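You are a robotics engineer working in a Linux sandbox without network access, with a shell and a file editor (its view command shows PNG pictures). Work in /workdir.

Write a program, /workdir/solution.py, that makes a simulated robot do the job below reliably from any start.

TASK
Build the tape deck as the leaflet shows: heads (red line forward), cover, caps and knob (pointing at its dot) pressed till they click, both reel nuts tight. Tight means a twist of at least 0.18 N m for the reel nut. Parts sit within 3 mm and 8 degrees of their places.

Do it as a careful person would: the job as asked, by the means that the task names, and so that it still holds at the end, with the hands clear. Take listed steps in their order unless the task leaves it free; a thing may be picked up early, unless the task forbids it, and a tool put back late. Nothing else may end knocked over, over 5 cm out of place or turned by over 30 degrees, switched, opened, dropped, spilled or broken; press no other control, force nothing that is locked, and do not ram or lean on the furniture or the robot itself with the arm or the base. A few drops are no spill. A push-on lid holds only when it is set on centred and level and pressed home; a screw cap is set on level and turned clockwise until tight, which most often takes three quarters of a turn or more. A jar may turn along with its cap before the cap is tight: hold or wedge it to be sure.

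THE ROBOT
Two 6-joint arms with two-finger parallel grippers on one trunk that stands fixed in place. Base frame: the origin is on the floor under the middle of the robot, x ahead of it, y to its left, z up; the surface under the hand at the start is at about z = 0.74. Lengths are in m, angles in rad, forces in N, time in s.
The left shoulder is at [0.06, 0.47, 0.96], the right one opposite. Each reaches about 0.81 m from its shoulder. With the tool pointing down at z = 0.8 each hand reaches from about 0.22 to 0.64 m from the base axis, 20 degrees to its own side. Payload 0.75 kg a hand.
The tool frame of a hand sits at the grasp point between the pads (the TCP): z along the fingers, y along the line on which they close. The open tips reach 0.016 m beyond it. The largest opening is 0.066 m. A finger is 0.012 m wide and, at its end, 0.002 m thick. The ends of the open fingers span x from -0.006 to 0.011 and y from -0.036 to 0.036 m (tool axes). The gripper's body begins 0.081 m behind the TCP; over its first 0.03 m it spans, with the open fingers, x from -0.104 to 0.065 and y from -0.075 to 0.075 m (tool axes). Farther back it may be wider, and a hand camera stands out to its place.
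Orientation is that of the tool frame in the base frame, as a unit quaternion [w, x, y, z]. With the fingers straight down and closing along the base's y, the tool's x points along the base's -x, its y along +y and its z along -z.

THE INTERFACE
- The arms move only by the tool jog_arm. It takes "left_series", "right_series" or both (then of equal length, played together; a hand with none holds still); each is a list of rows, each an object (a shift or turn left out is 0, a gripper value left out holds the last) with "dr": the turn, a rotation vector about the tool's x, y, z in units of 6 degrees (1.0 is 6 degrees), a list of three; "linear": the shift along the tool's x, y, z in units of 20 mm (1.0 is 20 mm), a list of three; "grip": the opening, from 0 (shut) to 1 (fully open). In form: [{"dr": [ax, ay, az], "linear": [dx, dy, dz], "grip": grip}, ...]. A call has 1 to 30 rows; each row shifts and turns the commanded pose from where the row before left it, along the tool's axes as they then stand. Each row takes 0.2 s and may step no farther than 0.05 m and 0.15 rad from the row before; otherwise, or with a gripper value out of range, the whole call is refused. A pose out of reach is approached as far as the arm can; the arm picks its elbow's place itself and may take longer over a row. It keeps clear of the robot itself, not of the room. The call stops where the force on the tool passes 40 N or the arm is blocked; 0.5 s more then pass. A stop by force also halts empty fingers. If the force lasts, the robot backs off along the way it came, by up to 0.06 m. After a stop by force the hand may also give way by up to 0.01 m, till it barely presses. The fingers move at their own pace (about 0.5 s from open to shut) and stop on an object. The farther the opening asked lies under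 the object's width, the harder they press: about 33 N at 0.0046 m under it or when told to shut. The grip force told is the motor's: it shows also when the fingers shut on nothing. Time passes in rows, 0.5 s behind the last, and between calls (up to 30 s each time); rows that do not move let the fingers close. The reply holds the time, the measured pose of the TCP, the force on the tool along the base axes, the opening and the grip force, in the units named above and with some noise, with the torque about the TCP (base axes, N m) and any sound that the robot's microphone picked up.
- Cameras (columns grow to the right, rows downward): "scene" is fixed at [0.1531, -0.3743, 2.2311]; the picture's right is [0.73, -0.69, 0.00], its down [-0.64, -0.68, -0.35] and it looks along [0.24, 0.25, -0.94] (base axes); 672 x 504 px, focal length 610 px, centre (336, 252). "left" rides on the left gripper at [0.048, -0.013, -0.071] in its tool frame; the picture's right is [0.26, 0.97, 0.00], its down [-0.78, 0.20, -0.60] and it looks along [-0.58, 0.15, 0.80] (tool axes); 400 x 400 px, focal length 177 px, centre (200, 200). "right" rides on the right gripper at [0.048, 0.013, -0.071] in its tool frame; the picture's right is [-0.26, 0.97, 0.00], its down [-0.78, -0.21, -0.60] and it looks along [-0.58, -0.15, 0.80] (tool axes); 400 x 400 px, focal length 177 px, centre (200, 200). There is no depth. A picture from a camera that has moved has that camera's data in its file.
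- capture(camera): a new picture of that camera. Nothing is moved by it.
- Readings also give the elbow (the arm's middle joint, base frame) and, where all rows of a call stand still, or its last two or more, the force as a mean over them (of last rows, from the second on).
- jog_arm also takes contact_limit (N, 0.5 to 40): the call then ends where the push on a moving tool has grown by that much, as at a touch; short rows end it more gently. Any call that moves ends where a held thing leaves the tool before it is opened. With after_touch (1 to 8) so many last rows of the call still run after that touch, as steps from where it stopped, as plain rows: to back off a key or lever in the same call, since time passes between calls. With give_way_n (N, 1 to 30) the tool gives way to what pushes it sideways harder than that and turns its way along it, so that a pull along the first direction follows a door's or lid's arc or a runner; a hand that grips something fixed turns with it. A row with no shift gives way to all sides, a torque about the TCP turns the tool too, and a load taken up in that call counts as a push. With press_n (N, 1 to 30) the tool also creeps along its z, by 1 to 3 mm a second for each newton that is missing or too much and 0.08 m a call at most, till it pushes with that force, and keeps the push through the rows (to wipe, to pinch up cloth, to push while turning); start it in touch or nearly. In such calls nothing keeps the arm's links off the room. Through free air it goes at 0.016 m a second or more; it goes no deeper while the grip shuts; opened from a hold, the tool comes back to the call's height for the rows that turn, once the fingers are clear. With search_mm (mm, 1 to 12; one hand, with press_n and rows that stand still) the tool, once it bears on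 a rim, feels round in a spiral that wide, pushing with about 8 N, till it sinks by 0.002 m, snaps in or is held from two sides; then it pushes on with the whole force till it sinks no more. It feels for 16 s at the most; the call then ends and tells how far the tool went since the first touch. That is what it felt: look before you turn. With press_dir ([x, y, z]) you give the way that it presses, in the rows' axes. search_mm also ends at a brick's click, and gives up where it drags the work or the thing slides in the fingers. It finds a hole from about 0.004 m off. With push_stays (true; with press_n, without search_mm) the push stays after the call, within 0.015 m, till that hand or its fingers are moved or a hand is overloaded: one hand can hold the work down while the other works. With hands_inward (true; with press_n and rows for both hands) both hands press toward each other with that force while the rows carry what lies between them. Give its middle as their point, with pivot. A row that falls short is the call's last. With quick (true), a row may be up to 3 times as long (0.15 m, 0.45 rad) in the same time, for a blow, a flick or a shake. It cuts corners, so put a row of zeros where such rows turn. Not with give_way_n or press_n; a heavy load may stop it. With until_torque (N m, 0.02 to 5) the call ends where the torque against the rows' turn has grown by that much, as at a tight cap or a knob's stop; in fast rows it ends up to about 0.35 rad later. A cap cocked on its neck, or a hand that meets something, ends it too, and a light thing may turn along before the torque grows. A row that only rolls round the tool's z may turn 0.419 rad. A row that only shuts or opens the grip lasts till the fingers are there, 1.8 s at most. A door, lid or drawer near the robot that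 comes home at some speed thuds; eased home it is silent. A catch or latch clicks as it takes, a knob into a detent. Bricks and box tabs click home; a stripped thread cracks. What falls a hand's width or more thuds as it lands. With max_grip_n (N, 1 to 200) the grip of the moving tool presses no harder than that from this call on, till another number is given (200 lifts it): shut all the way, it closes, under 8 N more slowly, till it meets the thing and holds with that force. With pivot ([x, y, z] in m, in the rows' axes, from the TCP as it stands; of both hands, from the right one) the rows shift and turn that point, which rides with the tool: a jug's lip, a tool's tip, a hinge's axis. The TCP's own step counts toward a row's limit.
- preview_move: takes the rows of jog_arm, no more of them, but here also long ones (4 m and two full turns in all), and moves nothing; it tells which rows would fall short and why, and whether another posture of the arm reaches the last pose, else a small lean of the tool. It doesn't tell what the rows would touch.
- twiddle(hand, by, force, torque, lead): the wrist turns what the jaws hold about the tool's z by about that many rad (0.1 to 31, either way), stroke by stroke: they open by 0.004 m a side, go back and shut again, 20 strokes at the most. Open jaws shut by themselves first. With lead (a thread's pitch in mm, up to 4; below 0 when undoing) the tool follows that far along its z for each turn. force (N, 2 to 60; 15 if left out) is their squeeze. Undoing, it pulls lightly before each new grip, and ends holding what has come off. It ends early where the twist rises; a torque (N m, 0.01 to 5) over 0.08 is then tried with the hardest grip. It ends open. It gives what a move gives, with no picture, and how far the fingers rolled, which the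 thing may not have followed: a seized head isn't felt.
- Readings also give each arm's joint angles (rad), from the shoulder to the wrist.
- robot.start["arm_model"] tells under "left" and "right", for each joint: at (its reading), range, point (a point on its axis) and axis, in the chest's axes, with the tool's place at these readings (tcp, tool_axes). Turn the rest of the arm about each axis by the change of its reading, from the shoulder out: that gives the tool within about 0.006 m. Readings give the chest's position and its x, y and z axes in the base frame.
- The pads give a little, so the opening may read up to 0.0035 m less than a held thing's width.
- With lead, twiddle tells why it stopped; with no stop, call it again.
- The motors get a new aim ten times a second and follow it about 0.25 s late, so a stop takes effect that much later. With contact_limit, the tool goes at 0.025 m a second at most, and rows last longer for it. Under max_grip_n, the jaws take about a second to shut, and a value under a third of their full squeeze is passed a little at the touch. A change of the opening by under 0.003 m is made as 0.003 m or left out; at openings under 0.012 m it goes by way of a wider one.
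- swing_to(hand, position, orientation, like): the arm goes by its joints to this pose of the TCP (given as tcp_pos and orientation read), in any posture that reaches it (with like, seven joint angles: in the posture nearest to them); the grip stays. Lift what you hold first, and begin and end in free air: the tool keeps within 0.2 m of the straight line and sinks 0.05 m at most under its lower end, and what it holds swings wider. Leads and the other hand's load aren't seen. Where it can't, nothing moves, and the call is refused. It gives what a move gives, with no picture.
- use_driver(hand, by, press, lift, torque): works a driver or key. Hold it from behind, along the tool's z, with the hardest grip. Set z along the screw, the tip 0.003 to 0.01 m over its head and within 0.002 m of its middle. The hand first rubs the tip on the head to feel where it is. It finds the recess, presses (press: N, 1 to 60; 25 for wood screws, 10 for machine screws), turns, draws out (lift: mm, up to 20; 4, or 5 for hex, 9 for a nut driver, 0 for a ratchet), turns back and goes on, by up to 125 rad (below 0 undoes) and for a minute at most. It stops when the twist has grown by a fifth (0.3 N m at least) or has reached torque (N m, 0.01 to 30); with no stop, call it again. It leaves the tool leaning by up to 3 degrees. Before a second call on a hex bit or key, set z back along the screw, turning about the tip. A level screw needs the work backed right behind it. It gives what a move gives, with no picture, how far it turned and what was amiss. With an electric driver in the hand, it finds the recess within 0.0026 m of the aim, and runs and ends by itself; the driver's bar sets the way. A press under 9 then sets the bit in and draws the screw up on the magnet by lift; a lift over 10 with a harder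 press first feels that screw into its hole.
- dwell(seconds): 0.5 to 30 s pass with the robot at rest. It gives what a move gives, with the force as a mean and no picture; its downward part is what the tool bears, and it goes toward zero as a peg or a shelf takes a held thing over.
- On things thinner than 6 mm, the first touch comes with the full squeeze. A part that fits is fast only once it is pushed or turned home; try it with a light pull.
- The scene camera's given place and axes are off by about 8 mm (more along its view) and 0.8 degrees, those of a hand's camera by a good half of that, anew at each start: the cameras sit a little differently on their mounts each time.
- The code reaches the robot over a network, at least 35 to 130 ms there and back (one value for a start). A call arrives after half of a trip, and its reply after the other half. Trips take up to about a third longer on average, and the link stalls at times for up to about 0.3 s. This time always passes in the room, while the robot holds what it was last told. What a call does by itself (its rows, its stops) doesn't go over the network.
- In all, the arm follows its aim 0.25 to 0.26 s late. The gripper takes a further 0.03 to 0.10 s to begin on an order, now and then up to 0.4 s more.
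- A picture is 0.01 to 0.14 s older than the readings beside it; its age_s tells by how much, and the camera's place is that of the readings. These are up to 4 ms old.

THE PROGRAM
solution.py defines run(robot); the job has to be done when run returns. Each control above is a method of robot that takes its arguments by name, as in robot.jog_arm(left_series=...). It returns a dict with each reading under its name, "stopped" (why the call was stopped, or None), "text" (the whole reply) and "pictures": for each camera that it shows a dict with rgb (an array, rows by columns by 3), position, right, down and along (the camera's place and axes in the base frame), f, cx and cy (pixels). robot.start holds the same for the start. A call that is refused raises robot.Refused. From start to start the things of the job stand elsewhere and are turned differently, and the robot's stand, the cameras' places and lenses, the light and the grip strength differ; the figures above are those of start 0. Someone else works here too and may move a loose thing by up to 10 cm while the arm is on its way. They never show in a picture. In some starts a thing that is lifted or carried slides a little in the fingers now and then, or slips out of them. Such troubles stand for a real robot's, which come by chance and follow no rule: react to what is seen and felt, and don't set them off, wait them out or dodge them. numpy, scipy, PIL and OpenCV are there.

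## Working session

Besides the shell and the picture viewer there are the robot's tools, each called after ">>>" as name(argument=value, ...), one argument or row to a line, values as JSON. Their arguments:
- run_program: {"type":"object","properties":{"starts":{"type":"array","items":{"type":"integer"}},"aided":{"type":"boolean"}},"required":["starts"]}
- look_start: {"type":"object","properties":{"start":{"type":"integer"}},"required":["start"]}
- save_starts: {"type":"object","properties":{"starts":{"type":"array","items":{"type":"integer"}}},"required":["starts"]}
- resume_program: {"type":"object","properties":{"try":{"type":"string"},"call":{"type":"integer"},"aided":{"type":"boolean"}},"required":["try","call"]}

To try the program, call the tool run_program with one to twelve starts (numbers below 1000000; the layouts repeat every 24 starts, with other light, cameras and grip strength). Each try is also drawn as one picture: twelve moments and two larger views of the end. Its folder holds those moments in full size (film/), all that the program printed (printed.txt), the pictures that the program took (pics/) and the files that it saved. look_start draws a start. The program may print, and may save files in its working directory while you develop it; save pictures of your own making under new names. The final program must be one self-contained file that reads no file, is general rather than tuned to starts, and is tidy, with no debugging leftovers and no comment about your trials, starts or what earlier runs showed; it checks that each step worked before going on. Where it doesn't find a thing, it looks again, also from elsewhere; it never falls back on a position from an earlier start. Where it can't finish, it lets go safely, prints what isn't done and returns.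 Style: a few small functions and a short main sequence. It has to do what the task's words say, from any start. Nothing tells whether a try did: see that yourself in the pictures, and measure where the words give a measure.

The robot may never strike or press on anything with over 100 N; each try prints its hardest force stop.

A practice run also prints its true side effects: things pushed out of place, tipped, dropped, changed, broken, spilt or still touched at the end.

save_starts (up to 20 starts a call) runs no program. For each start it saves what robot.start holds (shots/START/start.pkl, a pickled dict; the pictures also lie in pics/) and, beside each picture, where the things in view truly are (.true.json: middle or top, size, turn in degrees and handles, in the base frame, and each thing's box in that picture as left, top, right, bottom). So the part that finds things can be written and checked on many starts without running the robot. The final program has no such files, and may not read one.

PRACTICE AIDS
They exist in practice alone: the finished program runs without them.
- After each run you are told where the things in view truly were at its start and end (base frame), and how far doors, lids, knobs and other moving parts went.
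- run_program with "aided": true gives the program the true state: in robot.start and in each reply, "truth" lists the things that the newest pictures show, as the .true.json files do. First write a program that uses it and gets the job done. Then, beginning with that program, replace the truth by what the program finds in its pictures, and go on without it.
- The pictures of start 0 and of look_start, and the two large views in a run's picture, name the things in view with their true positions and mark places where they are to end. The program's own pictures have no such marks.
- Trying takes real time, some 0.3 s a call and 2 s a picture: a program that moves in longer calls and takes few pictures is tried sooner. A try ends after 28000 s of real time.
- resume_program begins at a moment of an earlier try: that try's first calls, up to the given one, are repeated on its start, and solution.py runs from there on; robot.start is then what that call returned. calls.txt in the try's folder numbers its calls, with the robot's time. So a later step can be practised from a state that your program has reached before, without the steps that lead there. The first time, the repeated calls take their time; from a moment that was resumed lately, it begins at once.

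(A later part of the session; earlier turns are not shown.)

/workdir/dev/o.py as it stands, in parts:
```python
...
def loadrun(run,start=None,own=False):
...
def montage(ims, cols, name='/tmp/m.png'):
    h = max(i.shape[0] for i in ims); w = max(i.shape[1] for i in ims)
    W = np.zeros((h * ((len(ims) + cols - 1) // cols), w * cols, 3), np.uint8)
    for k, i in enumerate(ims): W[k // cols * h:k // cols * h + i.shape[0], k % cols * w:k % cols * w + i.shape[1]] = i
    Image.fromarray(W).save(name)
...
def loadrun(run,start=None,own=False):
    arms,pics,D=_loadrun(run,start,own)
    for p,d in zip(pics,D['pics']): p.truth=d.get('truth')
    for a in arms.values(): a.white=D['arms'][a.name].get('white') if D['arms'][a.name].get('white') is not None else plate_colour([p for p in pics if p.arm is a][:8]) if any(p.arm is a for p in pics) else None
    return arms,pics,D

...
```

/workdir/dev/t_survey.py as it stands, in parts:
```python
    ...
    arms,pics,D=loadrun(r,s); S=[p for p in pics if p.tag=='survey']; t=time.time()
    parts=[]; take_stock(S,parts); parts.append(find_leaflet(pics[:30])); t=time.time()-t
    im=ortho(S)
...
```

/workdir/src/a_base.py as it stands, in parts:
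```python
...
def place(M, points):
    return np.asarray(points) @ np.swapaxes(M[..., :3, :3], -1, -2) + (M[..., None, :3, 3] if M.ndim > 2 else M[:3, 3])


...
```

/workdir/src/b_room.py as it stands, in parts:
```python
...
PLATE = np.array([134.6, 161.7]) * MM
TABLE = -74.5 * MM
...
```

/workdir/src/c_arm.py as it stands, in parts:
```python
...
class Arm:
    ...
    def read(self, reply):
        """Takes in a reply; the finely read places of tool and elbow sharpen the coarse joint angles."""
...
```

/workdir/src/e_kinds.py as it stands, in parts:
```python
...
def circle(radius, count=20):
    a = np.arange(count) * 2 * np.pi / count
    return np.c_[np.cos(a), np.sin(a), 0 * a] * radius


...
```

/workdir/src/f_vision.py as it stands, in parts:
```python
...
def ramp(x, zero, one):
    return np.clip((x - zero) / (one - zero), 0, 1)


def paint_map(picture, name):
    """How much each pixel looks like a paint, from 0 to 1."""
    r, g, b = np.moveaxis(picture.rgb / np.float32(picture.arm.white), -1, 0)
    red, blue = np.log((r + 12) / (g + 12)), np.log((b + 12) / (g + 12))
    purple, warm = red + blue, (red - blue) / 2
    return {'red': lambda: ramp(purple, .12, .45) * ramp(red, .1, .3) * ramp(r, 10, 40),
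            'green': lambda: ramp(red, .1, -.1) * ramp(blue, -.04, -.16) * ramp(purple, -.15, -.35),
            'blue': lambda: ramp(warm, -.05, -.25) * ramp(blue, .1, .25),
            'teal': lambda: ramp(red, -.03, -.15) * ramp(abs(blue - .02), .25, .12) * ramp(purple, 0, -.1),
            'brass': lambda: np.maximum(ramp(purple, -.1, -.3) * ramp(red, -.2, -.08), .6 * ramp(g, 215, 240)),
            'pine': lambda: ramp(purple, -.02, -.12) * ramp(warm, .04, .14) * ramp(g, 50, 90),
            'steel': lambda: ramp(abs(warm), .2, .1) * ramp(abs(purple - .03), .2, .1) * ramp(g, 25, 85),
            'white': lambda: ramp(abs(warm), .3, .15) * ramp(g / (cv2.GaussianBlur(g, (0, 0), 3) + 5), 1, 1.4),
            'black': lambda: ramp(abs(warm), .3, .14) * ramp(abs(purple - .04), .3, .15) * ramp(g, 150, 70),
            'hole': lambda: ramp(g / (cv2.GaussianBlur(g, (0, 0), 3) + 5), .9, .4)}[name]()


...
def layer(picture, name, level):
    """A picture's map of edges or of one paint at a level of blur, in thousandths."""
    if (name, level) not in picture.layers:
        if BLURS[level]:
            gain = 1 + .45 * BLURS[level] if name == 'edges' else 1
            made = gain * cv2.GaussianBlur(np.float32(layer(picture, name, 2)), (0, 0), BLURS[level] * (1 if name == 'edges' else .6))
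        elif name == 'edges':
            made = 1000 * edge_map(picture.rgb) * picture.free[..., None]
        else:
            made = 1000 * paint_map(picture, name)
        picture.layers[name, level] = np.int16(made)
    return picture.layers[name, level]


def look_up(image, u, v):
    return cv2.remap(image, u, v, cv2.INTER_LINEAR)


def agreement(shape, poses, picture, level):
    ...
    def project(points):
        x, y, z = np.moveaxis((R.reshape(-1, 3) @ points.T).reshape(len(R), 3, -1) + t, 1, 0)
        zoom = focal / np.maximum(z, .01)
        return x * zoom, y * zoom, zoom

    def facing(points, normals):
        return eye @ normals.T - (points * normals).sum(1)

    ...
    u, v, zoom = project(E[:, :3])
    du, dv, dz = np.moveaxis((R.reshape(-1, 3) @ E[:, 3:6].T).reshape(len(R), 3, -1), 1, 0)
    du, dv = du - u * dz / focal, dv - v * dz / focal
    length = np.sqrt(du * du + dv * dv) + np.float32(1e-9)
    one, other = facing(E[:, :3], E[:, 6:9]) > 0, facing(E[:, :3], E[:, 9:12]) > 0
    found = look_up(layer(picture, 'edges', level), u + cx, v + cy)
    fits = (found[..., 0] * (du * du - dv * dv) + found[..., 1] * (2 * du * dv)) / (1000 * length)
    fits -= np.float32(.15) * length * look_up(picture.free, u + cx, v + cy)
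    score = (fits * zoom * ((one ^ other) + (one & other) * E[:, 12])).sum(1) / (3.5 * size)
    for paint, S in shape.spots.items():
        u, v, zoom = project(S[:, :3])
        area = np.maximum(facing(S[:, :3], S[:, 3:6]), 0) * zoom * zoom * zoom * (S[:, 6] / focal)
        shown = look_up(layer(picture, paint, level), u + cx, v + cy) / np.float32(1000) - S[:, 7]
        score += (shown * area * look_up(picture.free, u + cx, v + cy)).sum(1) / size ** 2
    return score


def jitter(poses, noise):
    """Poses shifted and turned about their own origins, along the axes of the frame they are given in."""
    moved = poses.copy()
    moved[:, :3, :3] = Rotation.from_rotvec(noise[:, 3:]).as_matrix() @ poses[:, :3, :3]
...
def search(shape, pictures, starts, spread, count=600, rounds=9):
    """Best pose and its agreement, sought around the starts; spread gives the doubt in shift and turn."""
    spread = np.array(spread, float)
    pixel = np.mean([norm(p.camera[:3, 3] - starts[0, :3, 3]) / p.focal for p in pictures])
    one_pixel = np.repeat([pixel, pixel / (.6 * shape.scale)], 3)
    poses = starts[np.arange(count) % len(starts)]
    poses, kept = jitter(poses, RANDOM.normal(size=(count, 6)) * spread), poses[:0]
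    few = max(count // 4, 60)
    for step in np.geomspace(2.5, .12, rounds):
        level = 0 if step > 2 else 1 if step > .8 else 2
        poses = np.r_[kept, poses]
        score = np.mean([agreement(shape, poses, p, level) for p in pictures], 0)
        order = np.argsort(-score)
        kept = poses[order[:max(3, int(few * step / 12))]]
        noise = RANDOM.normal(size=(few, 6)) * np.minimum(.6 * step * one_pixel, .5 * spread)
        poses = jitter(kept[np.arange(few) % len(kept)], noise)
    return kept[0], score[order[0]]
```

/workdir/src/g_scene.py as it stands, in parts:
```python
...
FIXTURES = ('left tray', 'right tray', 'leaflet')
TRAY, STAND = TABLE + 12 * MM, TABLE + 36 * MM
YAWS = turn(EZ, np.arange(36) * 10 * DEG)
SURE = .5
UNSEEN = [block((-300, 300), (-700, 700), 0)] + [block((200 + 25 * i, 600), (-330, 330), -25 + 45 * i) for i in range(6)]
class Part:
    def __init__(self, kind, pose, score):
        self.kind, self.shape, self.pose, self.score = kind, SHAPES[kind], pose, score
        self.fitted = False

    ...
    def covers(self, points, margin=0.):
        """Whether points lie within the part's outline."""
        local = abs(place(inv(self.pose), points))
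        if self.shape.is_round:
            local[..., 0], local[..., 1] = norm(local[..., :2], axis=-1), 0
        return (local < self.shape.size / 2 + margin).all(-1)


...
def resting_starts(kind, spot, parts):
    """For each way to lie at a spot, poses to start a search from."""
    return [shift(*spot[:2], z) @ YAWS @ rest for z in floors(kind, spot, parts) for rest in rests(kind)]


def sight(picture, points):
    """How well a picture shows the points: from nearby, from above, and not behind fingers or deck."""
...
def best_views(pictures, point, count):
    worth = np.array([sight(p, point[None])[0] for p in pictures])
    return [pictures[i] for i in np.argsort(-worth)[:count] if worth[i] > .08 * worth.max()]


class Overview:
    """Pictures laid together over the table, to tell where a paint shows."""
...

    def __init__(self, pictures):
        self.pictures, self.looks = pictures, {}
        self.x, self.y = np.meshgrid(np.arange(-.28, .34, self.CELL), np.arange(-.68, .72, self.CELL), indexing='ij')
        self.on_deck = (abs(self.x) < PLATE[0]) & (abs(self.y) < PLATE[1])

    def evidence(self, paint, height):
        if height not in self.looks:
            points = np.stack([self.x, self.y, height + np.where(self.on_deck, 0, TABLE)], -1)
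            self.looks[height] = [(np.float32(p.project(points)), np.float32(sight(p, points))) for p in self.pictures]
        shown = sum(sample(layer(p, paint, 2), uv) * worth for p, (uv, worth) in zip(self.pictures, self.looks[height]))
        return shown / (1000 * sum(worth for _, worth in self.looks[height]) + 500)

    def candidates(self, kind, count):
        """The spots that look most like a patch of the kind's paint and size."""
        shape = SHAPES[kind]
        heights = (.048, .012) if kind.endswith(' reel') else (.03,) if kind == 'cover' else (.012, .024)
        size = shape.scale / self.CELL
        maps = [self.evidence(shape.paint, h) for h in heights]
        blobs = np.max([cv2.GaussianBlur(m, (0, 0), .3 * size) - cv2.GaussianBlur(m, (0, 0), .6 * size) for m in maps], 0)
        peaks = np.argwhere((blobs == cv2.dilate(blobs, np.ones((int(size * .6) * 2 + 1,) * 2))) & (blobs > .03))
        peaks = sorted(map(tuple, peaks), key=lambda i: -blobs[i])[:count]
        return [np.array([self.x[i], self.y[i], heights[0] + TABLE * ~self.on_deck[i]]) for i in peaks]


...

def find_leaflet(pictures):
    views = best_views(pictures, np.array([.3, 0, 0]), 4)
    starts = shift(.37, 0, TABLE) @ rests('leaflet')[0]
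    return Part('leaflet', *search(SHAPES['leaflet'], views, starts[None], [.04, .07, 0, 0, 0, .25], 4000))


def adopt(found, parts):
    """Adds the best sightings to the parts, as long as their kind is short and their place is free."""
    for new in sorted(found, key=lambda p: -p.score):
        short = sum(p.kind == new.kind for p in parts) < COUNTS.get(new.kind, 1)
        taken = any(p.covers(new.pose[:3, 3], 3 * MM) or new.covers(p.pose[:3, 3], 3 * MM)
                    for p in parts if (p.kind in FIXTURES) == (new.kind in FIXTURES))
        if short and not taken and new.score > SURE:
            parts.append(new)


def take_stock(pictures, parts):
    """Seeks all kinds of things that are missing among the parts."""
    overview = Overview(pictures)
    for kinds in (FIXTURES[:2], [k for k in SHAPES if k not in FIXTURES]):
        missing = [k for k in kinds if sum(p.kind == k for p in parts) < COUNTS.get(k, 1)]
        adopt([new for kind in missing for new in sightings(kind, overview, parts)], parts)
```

View /tmp/m.png

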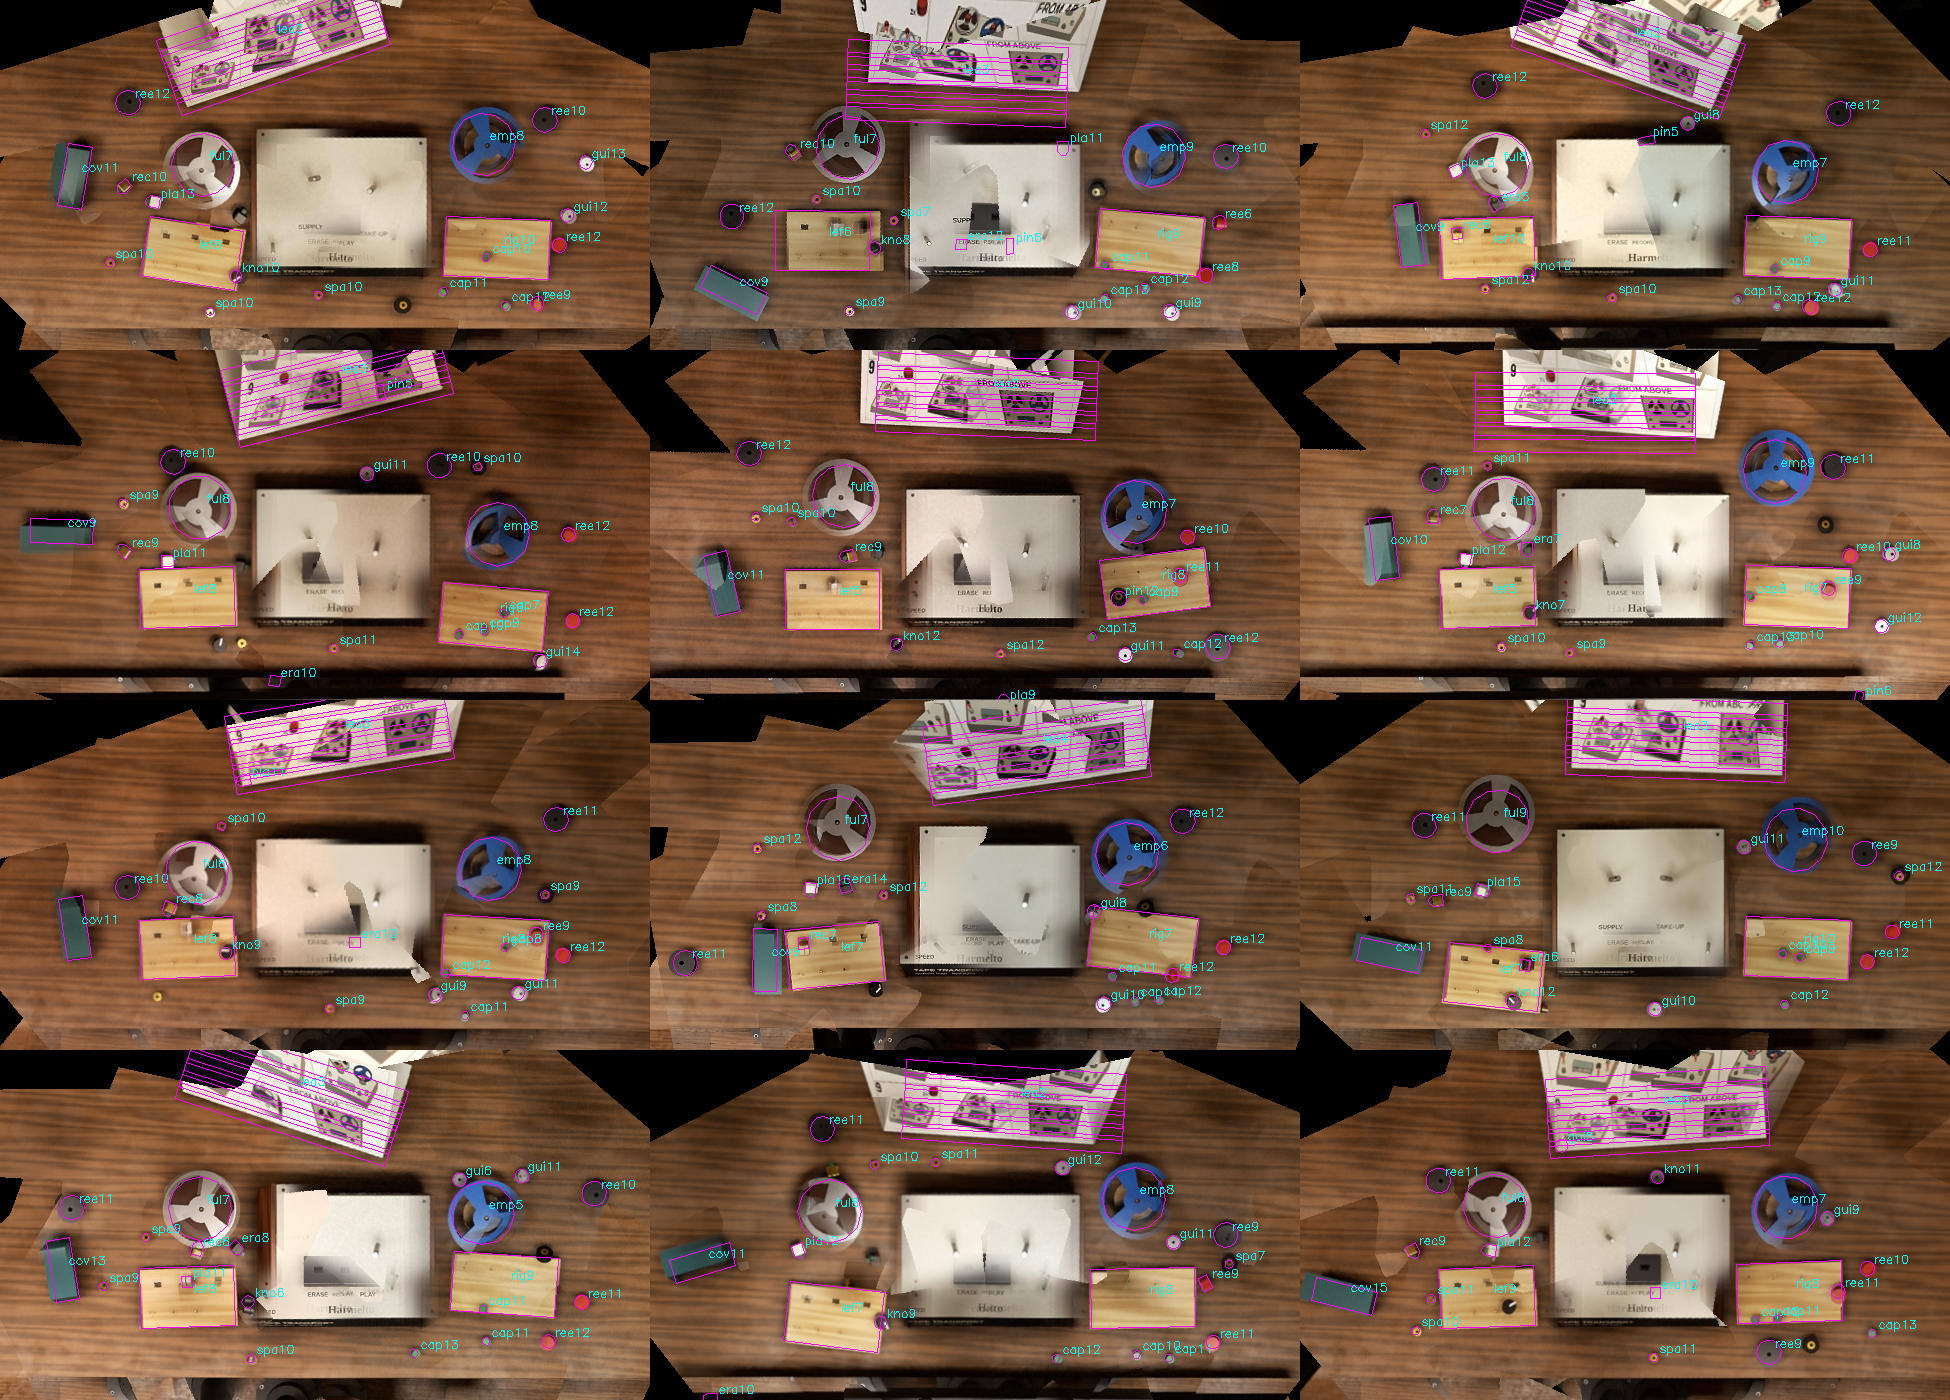

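```bash
cd /workdir && python3 - <<'E'
s=open('src/f_vision.py').read()
a=s.index("    score = (fits * zoom"); b=s.index("    return score\n")
s=s[:a]+'''    score = (fits * zoom * ((one ^ other) + (one & other) * E[:, 12])).sum(1) / (3.5 * size)
    middle = t[:, :2, 0] * focal / t[:, 2]
    across = np.sign((u - middle[:, :1]) * dv - (v - middle[:, 1:]) * du) * (.06 * size + 1) / length
    inside, outside = (look_up(layer(picture, shape.paint, level), u + cx + k * dv, v + cy - k * du) for k in (-across, across))
    seen = look_up(picture.free, u + cx + across * dv, v + cy - across * du)
    score += ((inside - outside) * seen * length * zoom * (one ^ other)).sum(1) / (9000 * size)
    for paint, S in shape.spots.items():
        u, v, zoom = project(S[:, :3])
        area = np.maximum(facing(S[:, :3], S[:, 3:6]), 0) * zoom * zoom * zoom * (S[:, 6] / focal)
        shown = look_up(layer(picture, paint, level), u + cx, v + cy) / np.float32(1000) - S[:, 7]
        score += (shown * area * look_up(picture.free, u + cx, v + cy)).sum(1) / size ** 2 * (.4 if paint == shape.paint else 1)
'''+s[b:]
s=s.replace("for step in np.geomspace(2.5, .12, rounds):","for step in np.geomspace(max(2.5, .03 * shape.scale / pixel), .12, rounds):").replace("int(few * step / 12)","int(few * min(step, 2.5) / 12)")
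s=s.replace("made = 1000 * paint_map(picture, name)","made = 1000 * paint_map(picture, name) * picture.free")
open('src/f_vision.py','w').write(s)
s=open('src/g_scene.py').read()
s=s.replace('''    def __init__(self, pictures):
        self.pictures, self.looks = pictures, {}
''','''    def __init__(self, pictures, parts, deck_too):
        self.pictures, self.looks = pictures, {}
''')
s=s.replace('''        self.on_deck = (abs(self.x) < PLATE[0]) & (abs(self.y) < PLATE[1])
''','''        self.on_deck = (abs(self.x) < PLATE[0]) & (abs(self.y) < PLATE[1] + .008)
        points = np.stack([self.x, self.y, 0 * self.x + TABLE], -1)
        self.allowed = (self.x > pictures[0].arm.cal[0] + TABLE_EDGE) & (deck_too | ~self.on_deck)
        for leaflet in (p for p in parts if p.kind == 'leaflet'):
            local = place(inv(leaflet.pose), points)
            self.allowed &= (local[..., 2] > 0) | (abs(local[..., 1]) > .22)
''')
s=s.replace("self.looks[height] = [(np.float32(p.project(points)), np.float32(sight(p, points))) for p in self.pictures]","self.looks[height] = [(np.float32(p.project(points)), np.float32(sight(p, points) * self.allowed)) for p in self.pictures]")
s=s.replace("def take_stock(pictures, parts):","def take_stock(pictures, parts, deck_too=False):").replace("Overview(pictures)","Overview(pictures, parts, deck_too)")
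s=s.replace("key=lambda p: -p.score):","key=lambda p: (.2 - p.score) * p.shape.scale ** .5):")
s=s.replace("SURE = .5","SURE = .45\nTABLE_EDGE = .135")
s=s.replace("[.04, .07, 0, 0, 0, .25], 4000))","[.04, .07, 0, 0, 0, .25], 3000, 14))")
open('src/g_scene.py','w').write(s)
s=open('dev/t_survey.py').read()
s=s.replace("parts=[]; take_stock(S,parts); parts.append(find_leaflet(pics[:30]))","parts=[find_leaflet(pics[:30])]; take_stock(S,parts)")
open('dev/t_survey.py','w').write(s)
E
python3 dev/t_survey.py
```

```text
24 4.9s missing ['pinch roller', 'erase head'] low [('leaflet', 0.27), ('cover', 0.82), ('full reel', 0.86)] false [('spacer', 0.91), ('play head', 0.79), ('record head', 0.51)]
25 5.2s missing ['pinch roller'] low [('leaflet', 0.33), ('full reel', 0.82), ('spacer', 0.9)] false [('play head', 0.66), ('spacer', 0.64), ('play head', 0.53)]
27 5.2s missing [] low [('leaflet', 0.29), ('erase head', 0.72), ('record head', 0.8)] false [('play head', 0.77), ('play head', 0.67), ('play head', 0.65)]
28 5.2s missing ['pinch roller', 'knob', 'erase head'] low [('leaflet', 0.25), ('right tray', 0.8), ('full reel', 0.92)] false [('spacer', 0.99), ('spacer', 0.94), ('play head', 0.71)]
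29 5.4s missing ['guide roller', 'erase head'] low [('leaflet', 0.21), ('left tray', 0.73), ('empty reel', 0.85)] false [('play head', 0.83), ('play head', 0.6), ('play head', 0.53)]
30 5.6s missing [] low [('leaflet', 0.23), ('left tray', 0.68), ('erase head', 0.85)] false [('play head', 0.9), ('play head', 0.55), ('play head', 0.53)]
31 5.7s missing ['pinch roller', 'erase head'] low [('leaflet', 0.3), ('reel table', 0.84), ('empty reel', 0.93)] false [('spacer', 1.0), ('play head', 0.88), ('play head', 0.85)]
19 5.7s missing ['pinch roller', 'knob'] low [('leaflet', 0.41), ('empty reel', 0.8), ('full reel', 0.82)] false [('play head', 0.48), ('play head', 0.44), ('play head', 0.41)]
2 5.5s missing ['spacer'] low [('leaflet', 0.34), ('erase head', 0.82), ('right tray', 0.93)] false [('play head', 0.81), ('play head', 0.43), ('play head', 0.42)]
11 5.6s missing ['pinch roller'] low [('leaflet', 0.34), ('empty reel', 0.67), ('knob', 0.71)] false [('spacer', 0.78), ('play head', 0.5), ('play head', 0.45)]
14 5.4s missing ['pinch roller'] low [('leaflet', 0.28), ('record head', 0.72), ('erase head', 0.73)] false [('play head', 0.88), ('play head', 0.75), ('spacer', 0.48)]
17 5.4s missing ['pinch roller'] low [('leaflet', 0.33), ('empty reel', 0.89), ('right tray', 0.97)] false [('play head', 0.73), ('spacer', 0.57), ('guide roller', 0.42)]
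```

View /tmp/m.png

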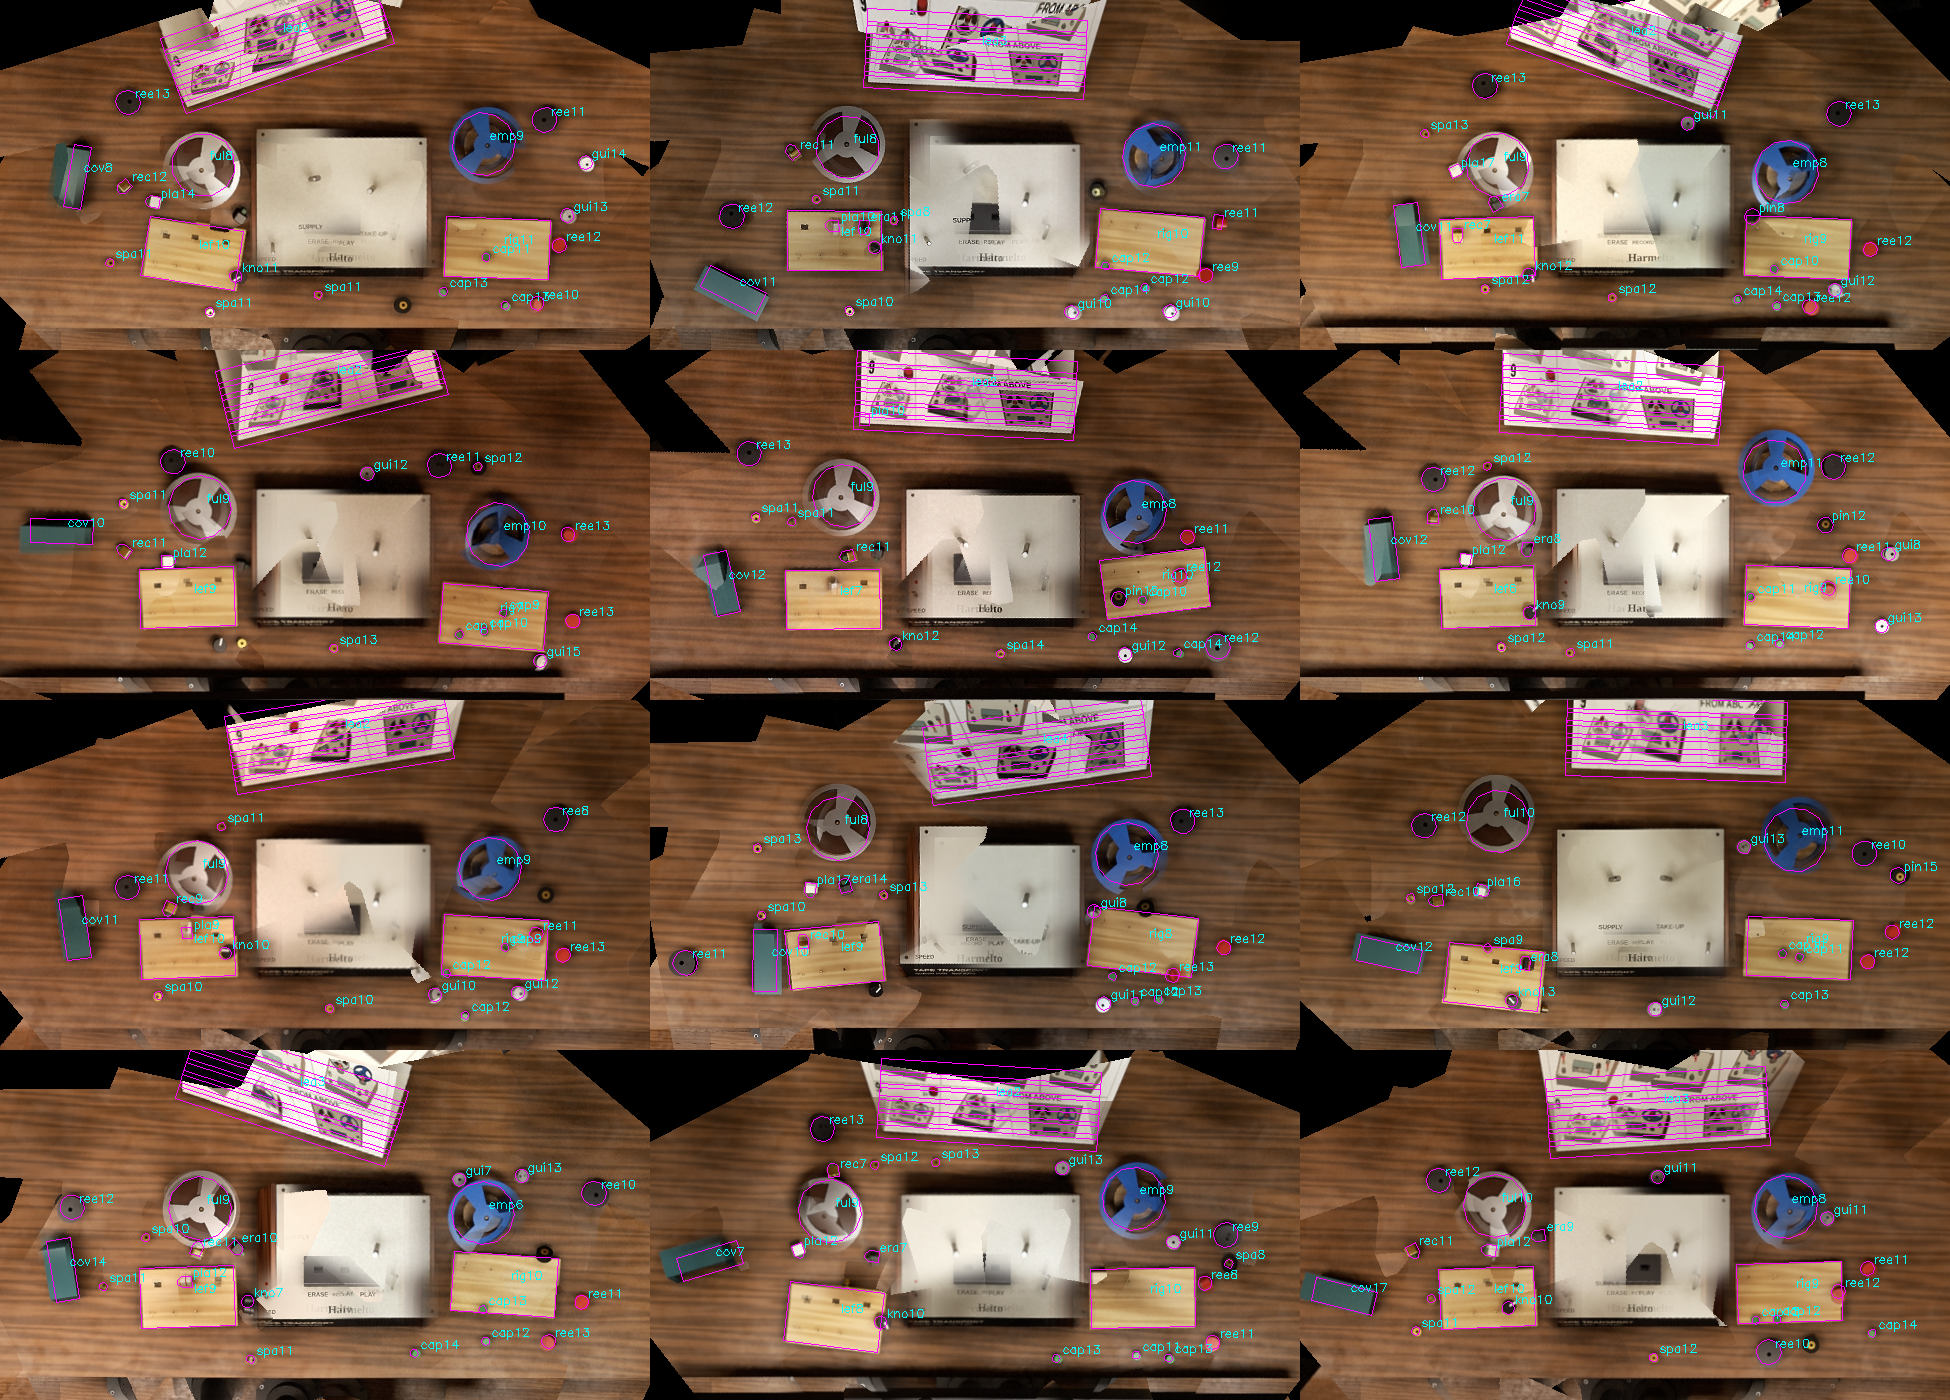

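```bash
cd /workdir && cat > /tmp/a.py <<'E'
exec(open('/workdir/dev/o.py').read())
ims=[]
for r,s in ((14,24),(14,28),(14,29)):
    arms,pics,D=loadrun(r,s); S=[p for p in pics if p.tag=='survey']
    ov=Overview(S,[],False)
    for paint,kind in (('black','pinch roller'),('steel','play head'),('brass','spacer')):
        im=cv2.cvtColor(np.uint8(255*ov.evidence(paint,.012)),cv2.COLOR_GRAY2RGB)
        for i,c in enumerate(ov.candidates(kind,12)): cv2.circle(im,(int((c[1]+.68)/.003),int((c[0]+.28)/.003)),7,(255,0,0) if i<8 else (0,255,0))
        ims.append(cv2.resize(im[::-1,::-1],None,fx=1.3,fy=1.3))
montage(ims,3)
E
python3 /tmp/a.py
```

```text
(no output)
```

View /tmp/m.png

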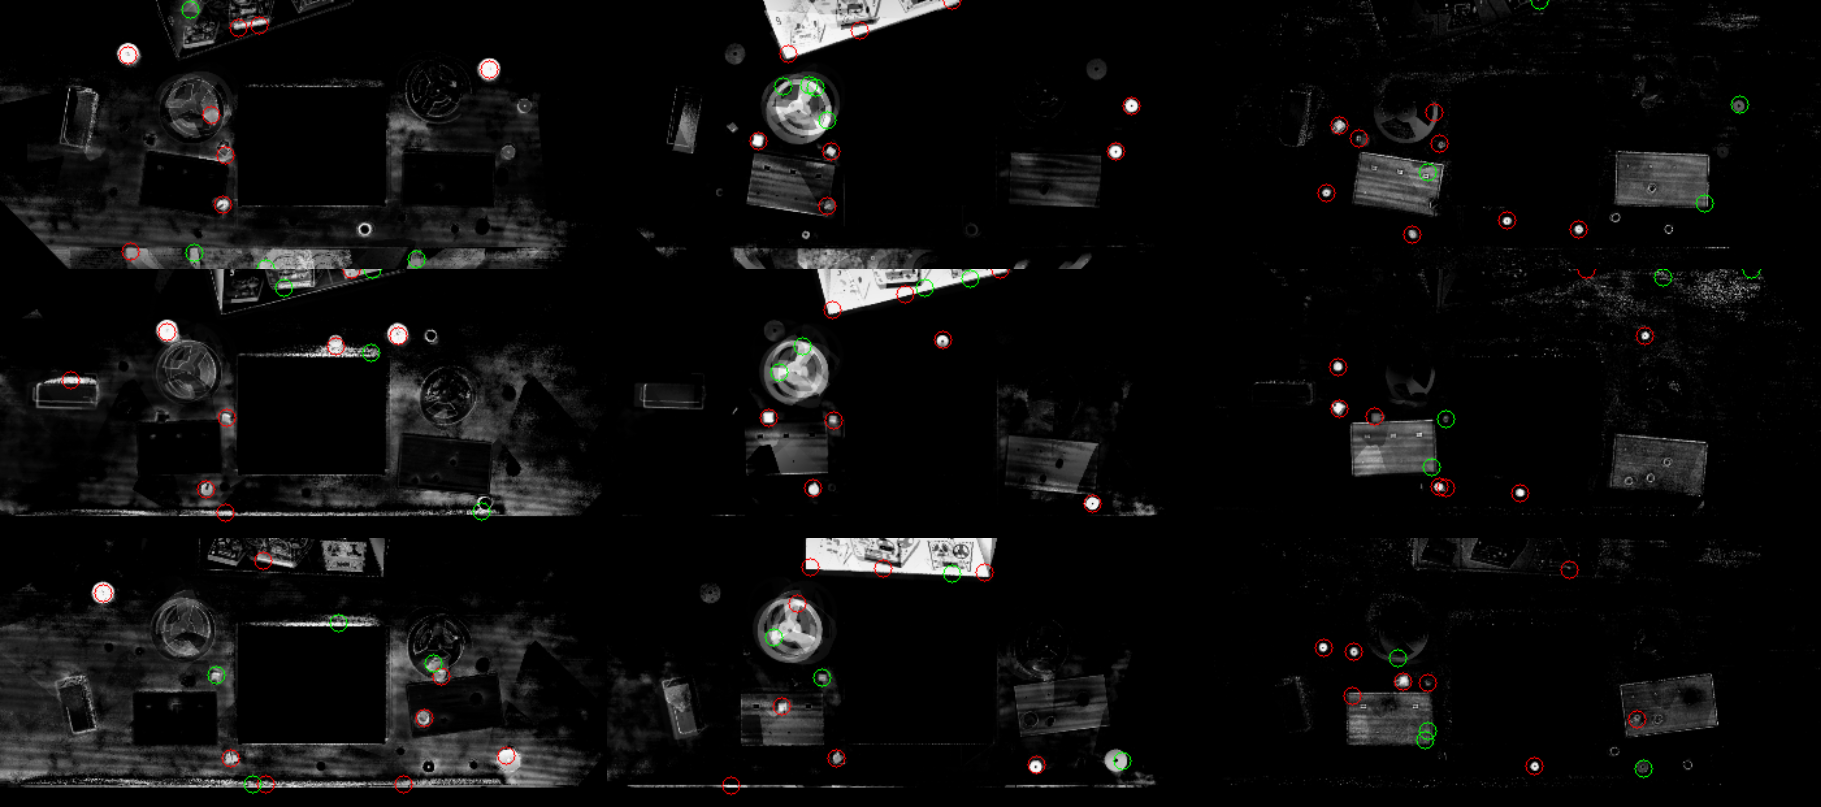

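```bash
cd /workdir && python3 - <<'E'
s=open('src/f_vision.py').read()
s=s.replace("'black': lambda: ramp(abs(warm), .3, .14) * ramp(abs(purple - .04), .3, .15) * ramp(g, 150, 70),","'black': lambda: ramp(abs(warm) + g / 1000, .28, .17) * ramp(abs(purple - .04), .3, .15) * ramp(g, 170, 80),")
open('src/f_vision.py','w').write(s)
s=open('src/g_scene.py').read()
a=s.index("    def candidates"); b=s.index("def find_leaflet")
s=s[:a]+'''    def patches(self, paint, size, heights, count):
        """The spots that look most like a patch of that paint and size."""
        maps, size = [self.evidence(paint, h) for h in heights], size / self.CELL
        blobs = np.max([cv2.GaussianBlur(m, (0, 0), .3 * size) - cv2.GaussianBlur(m, (0, 0), .6 * size) for m in maps], 0)
        peaks = np.argwhere((blobs == cv2.dilate(blobs, np.ones((int(size * .6) * 2 + 1,) * 2))) & (blobs > .04))
        peaks = sorted(map(tuple, peaks), key=lambda i: -blobs[i])[:count]
        return [np.array([self.x[i], self.y[i], heights[0] + TABLE * ~self.on_deck[i]]) for i in peaks]

    def candidates(self, kind):
        shape = SHAPES[kind]
        if kind in LARGE or kind in FIXTURES:
            return self.patches(shape.paint, shape.scale, (.048, .024) if kind.endswith(' reel') else (.024,), 5)
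        spots = []
        for paint in {'black': ('black', 'steel', 'brass'), 'steel': ('steel', 'black')}.get(shape.paint, [shape.paint]):
            for new in self.patches(paint, .02, (.012, .024), 14 if paint == shape.paint else 10):
                if all(norm(new - old) > .01 for old in spots):
                    spots.append(new)
        return spots


def sightings(kind, overview, parts):
    """Likely places of a kind of thing, as parts with their scores."""
    found, shape = [], SHAPES[kind]
    for spot in overview.candidates(kind):
        views = best_views(overview.pictures, spot, 4)
        if views and not any(p.covers(spot) for p in parts if p.kind not in FIXTURES):
            starts, doubt = np.concatenate(resting_starts(kind, spot, parts)), .002 + .1 * shape.scale
            pose, score = search(shape, views[:2], starts, [doubt, doubt, 0, 0, 0, .1], 400, 4)
            if score > .6 * SURE:
                starts[:, :2, 3] = pose[:2, 3]
                found.append(Part(kind, *search(shape, views, starts, [doubt / 2, doubt / 2, 0, 0, 0, .1], 900)))
    return found


'''+s[b:]
s=s.replace("for kinds in (FIXTURES[:2], [k for k in SHAPES if k not in FIXTURES]):","for kinds in (FIXTURES[:2], LARGE, ('reel nut', 'cap'), [k for k in SHAPES if k not in FIXTURES]):")
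s=s.replace("TRAY, STAND =","LARGE = ('full reel', 'empty reel', 'cover', 'reel table')\nTRAY, STAND =")
s=s.replace("(local[..., 2] > 0) | (abs(local[..., 1]) > .22)","(local[..., 2] > .008) | (abs(local[..., 1]) > .22)")
open('src/g_scene.py','w').write(s)
E
python3 dev/t_survey.py
```

```text
24 6.4s missing [] low [('leaflet', 0.27), ('erase head', 0.53), ('full reel', 0.87)] false [('play head', 0.68), ('play head', 0.36), ('play head', 0.35)]
25 6.7s missing [] low [('leaflet', 0.33), ('full reel', 0.82), ('spacer', 0.9)] false [('play head', 0.67), ('pinch roller', 0.64), ('play head', 0.59)]
27 6.3s missing [] low [('leaflet', 0.29), ('erase head', 0.75), ('empty reel', 0.85)] false [('play head', 0.7), ('pinch roller', 0.59), ('play head', 0.58)]
28 6.3s missing [] low [('leaflet', 0.25), ('right tray', 0.8), ('erase head', 0.86)] false [('erase head', 0.53), ('pinch roller', 0.45), ('pinch roller', 0.44)]
29 6.2s missing ['guide roller'] low [('leaflet', 0.21), ('left tray', 0.78), ('play head', 0.83)] false [('play head', 0.6), ('pinch roller', 0.59), ('pinch roller', 0.53)]
30 6.1s missing [] low [('leaflet', 0.23), ('left tray', 0.69), ('erase head', 0.89)] false [('play head', 0.28), ('guide roller', 0.24), ('play head', 0.2)]
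31 6.9s missing ['erase head'] low [('leaflet', 0.3), ('right tray', 0.83), ('empty reel', 0.93)] false [('play head', 0.72), ('pinch roller', 0.57), ('pinch roller', 0.54)]
19 7.1s missing ['knob'] low [('leaflet', 0.41), ('pinch roller', 0.59), ('empty reel', 0.8)] false [('pinch roller', 0.56), ('pinch roller', 0.54), ('pinch roller', 0.41)]
2 6.0s missing ['spacer'] low [('leaflet', 0.34), ('erase head', 0.81), ('spacer', 0.95)] false [('spacer', 0.21), ('play head', 0.17), ('erase head', 0.15)]
11 6.0s missing [] low [('leaflet', 0.34), ('pinch roller', 0.52), ('empty reel', 0.72)] false [('play head', 0.4), ('play head', 0.38), ('play head', 0.36)]
14 6.4s missing [] low [('leaflet', 0.28), ('spacer', 0.46), ('record head', 0.72)] false [('play head', 0.88), ('play head', 0.56), ('guide roller', 0.46)]
17 6.7s missing [] low [('leaflet', 0.33), ('empty reel', 0.89), ('right tray', 0.97)] false [('pinch roller', 0.56), ('pinch roller', 0.51), ('knob', 0.41)]
```

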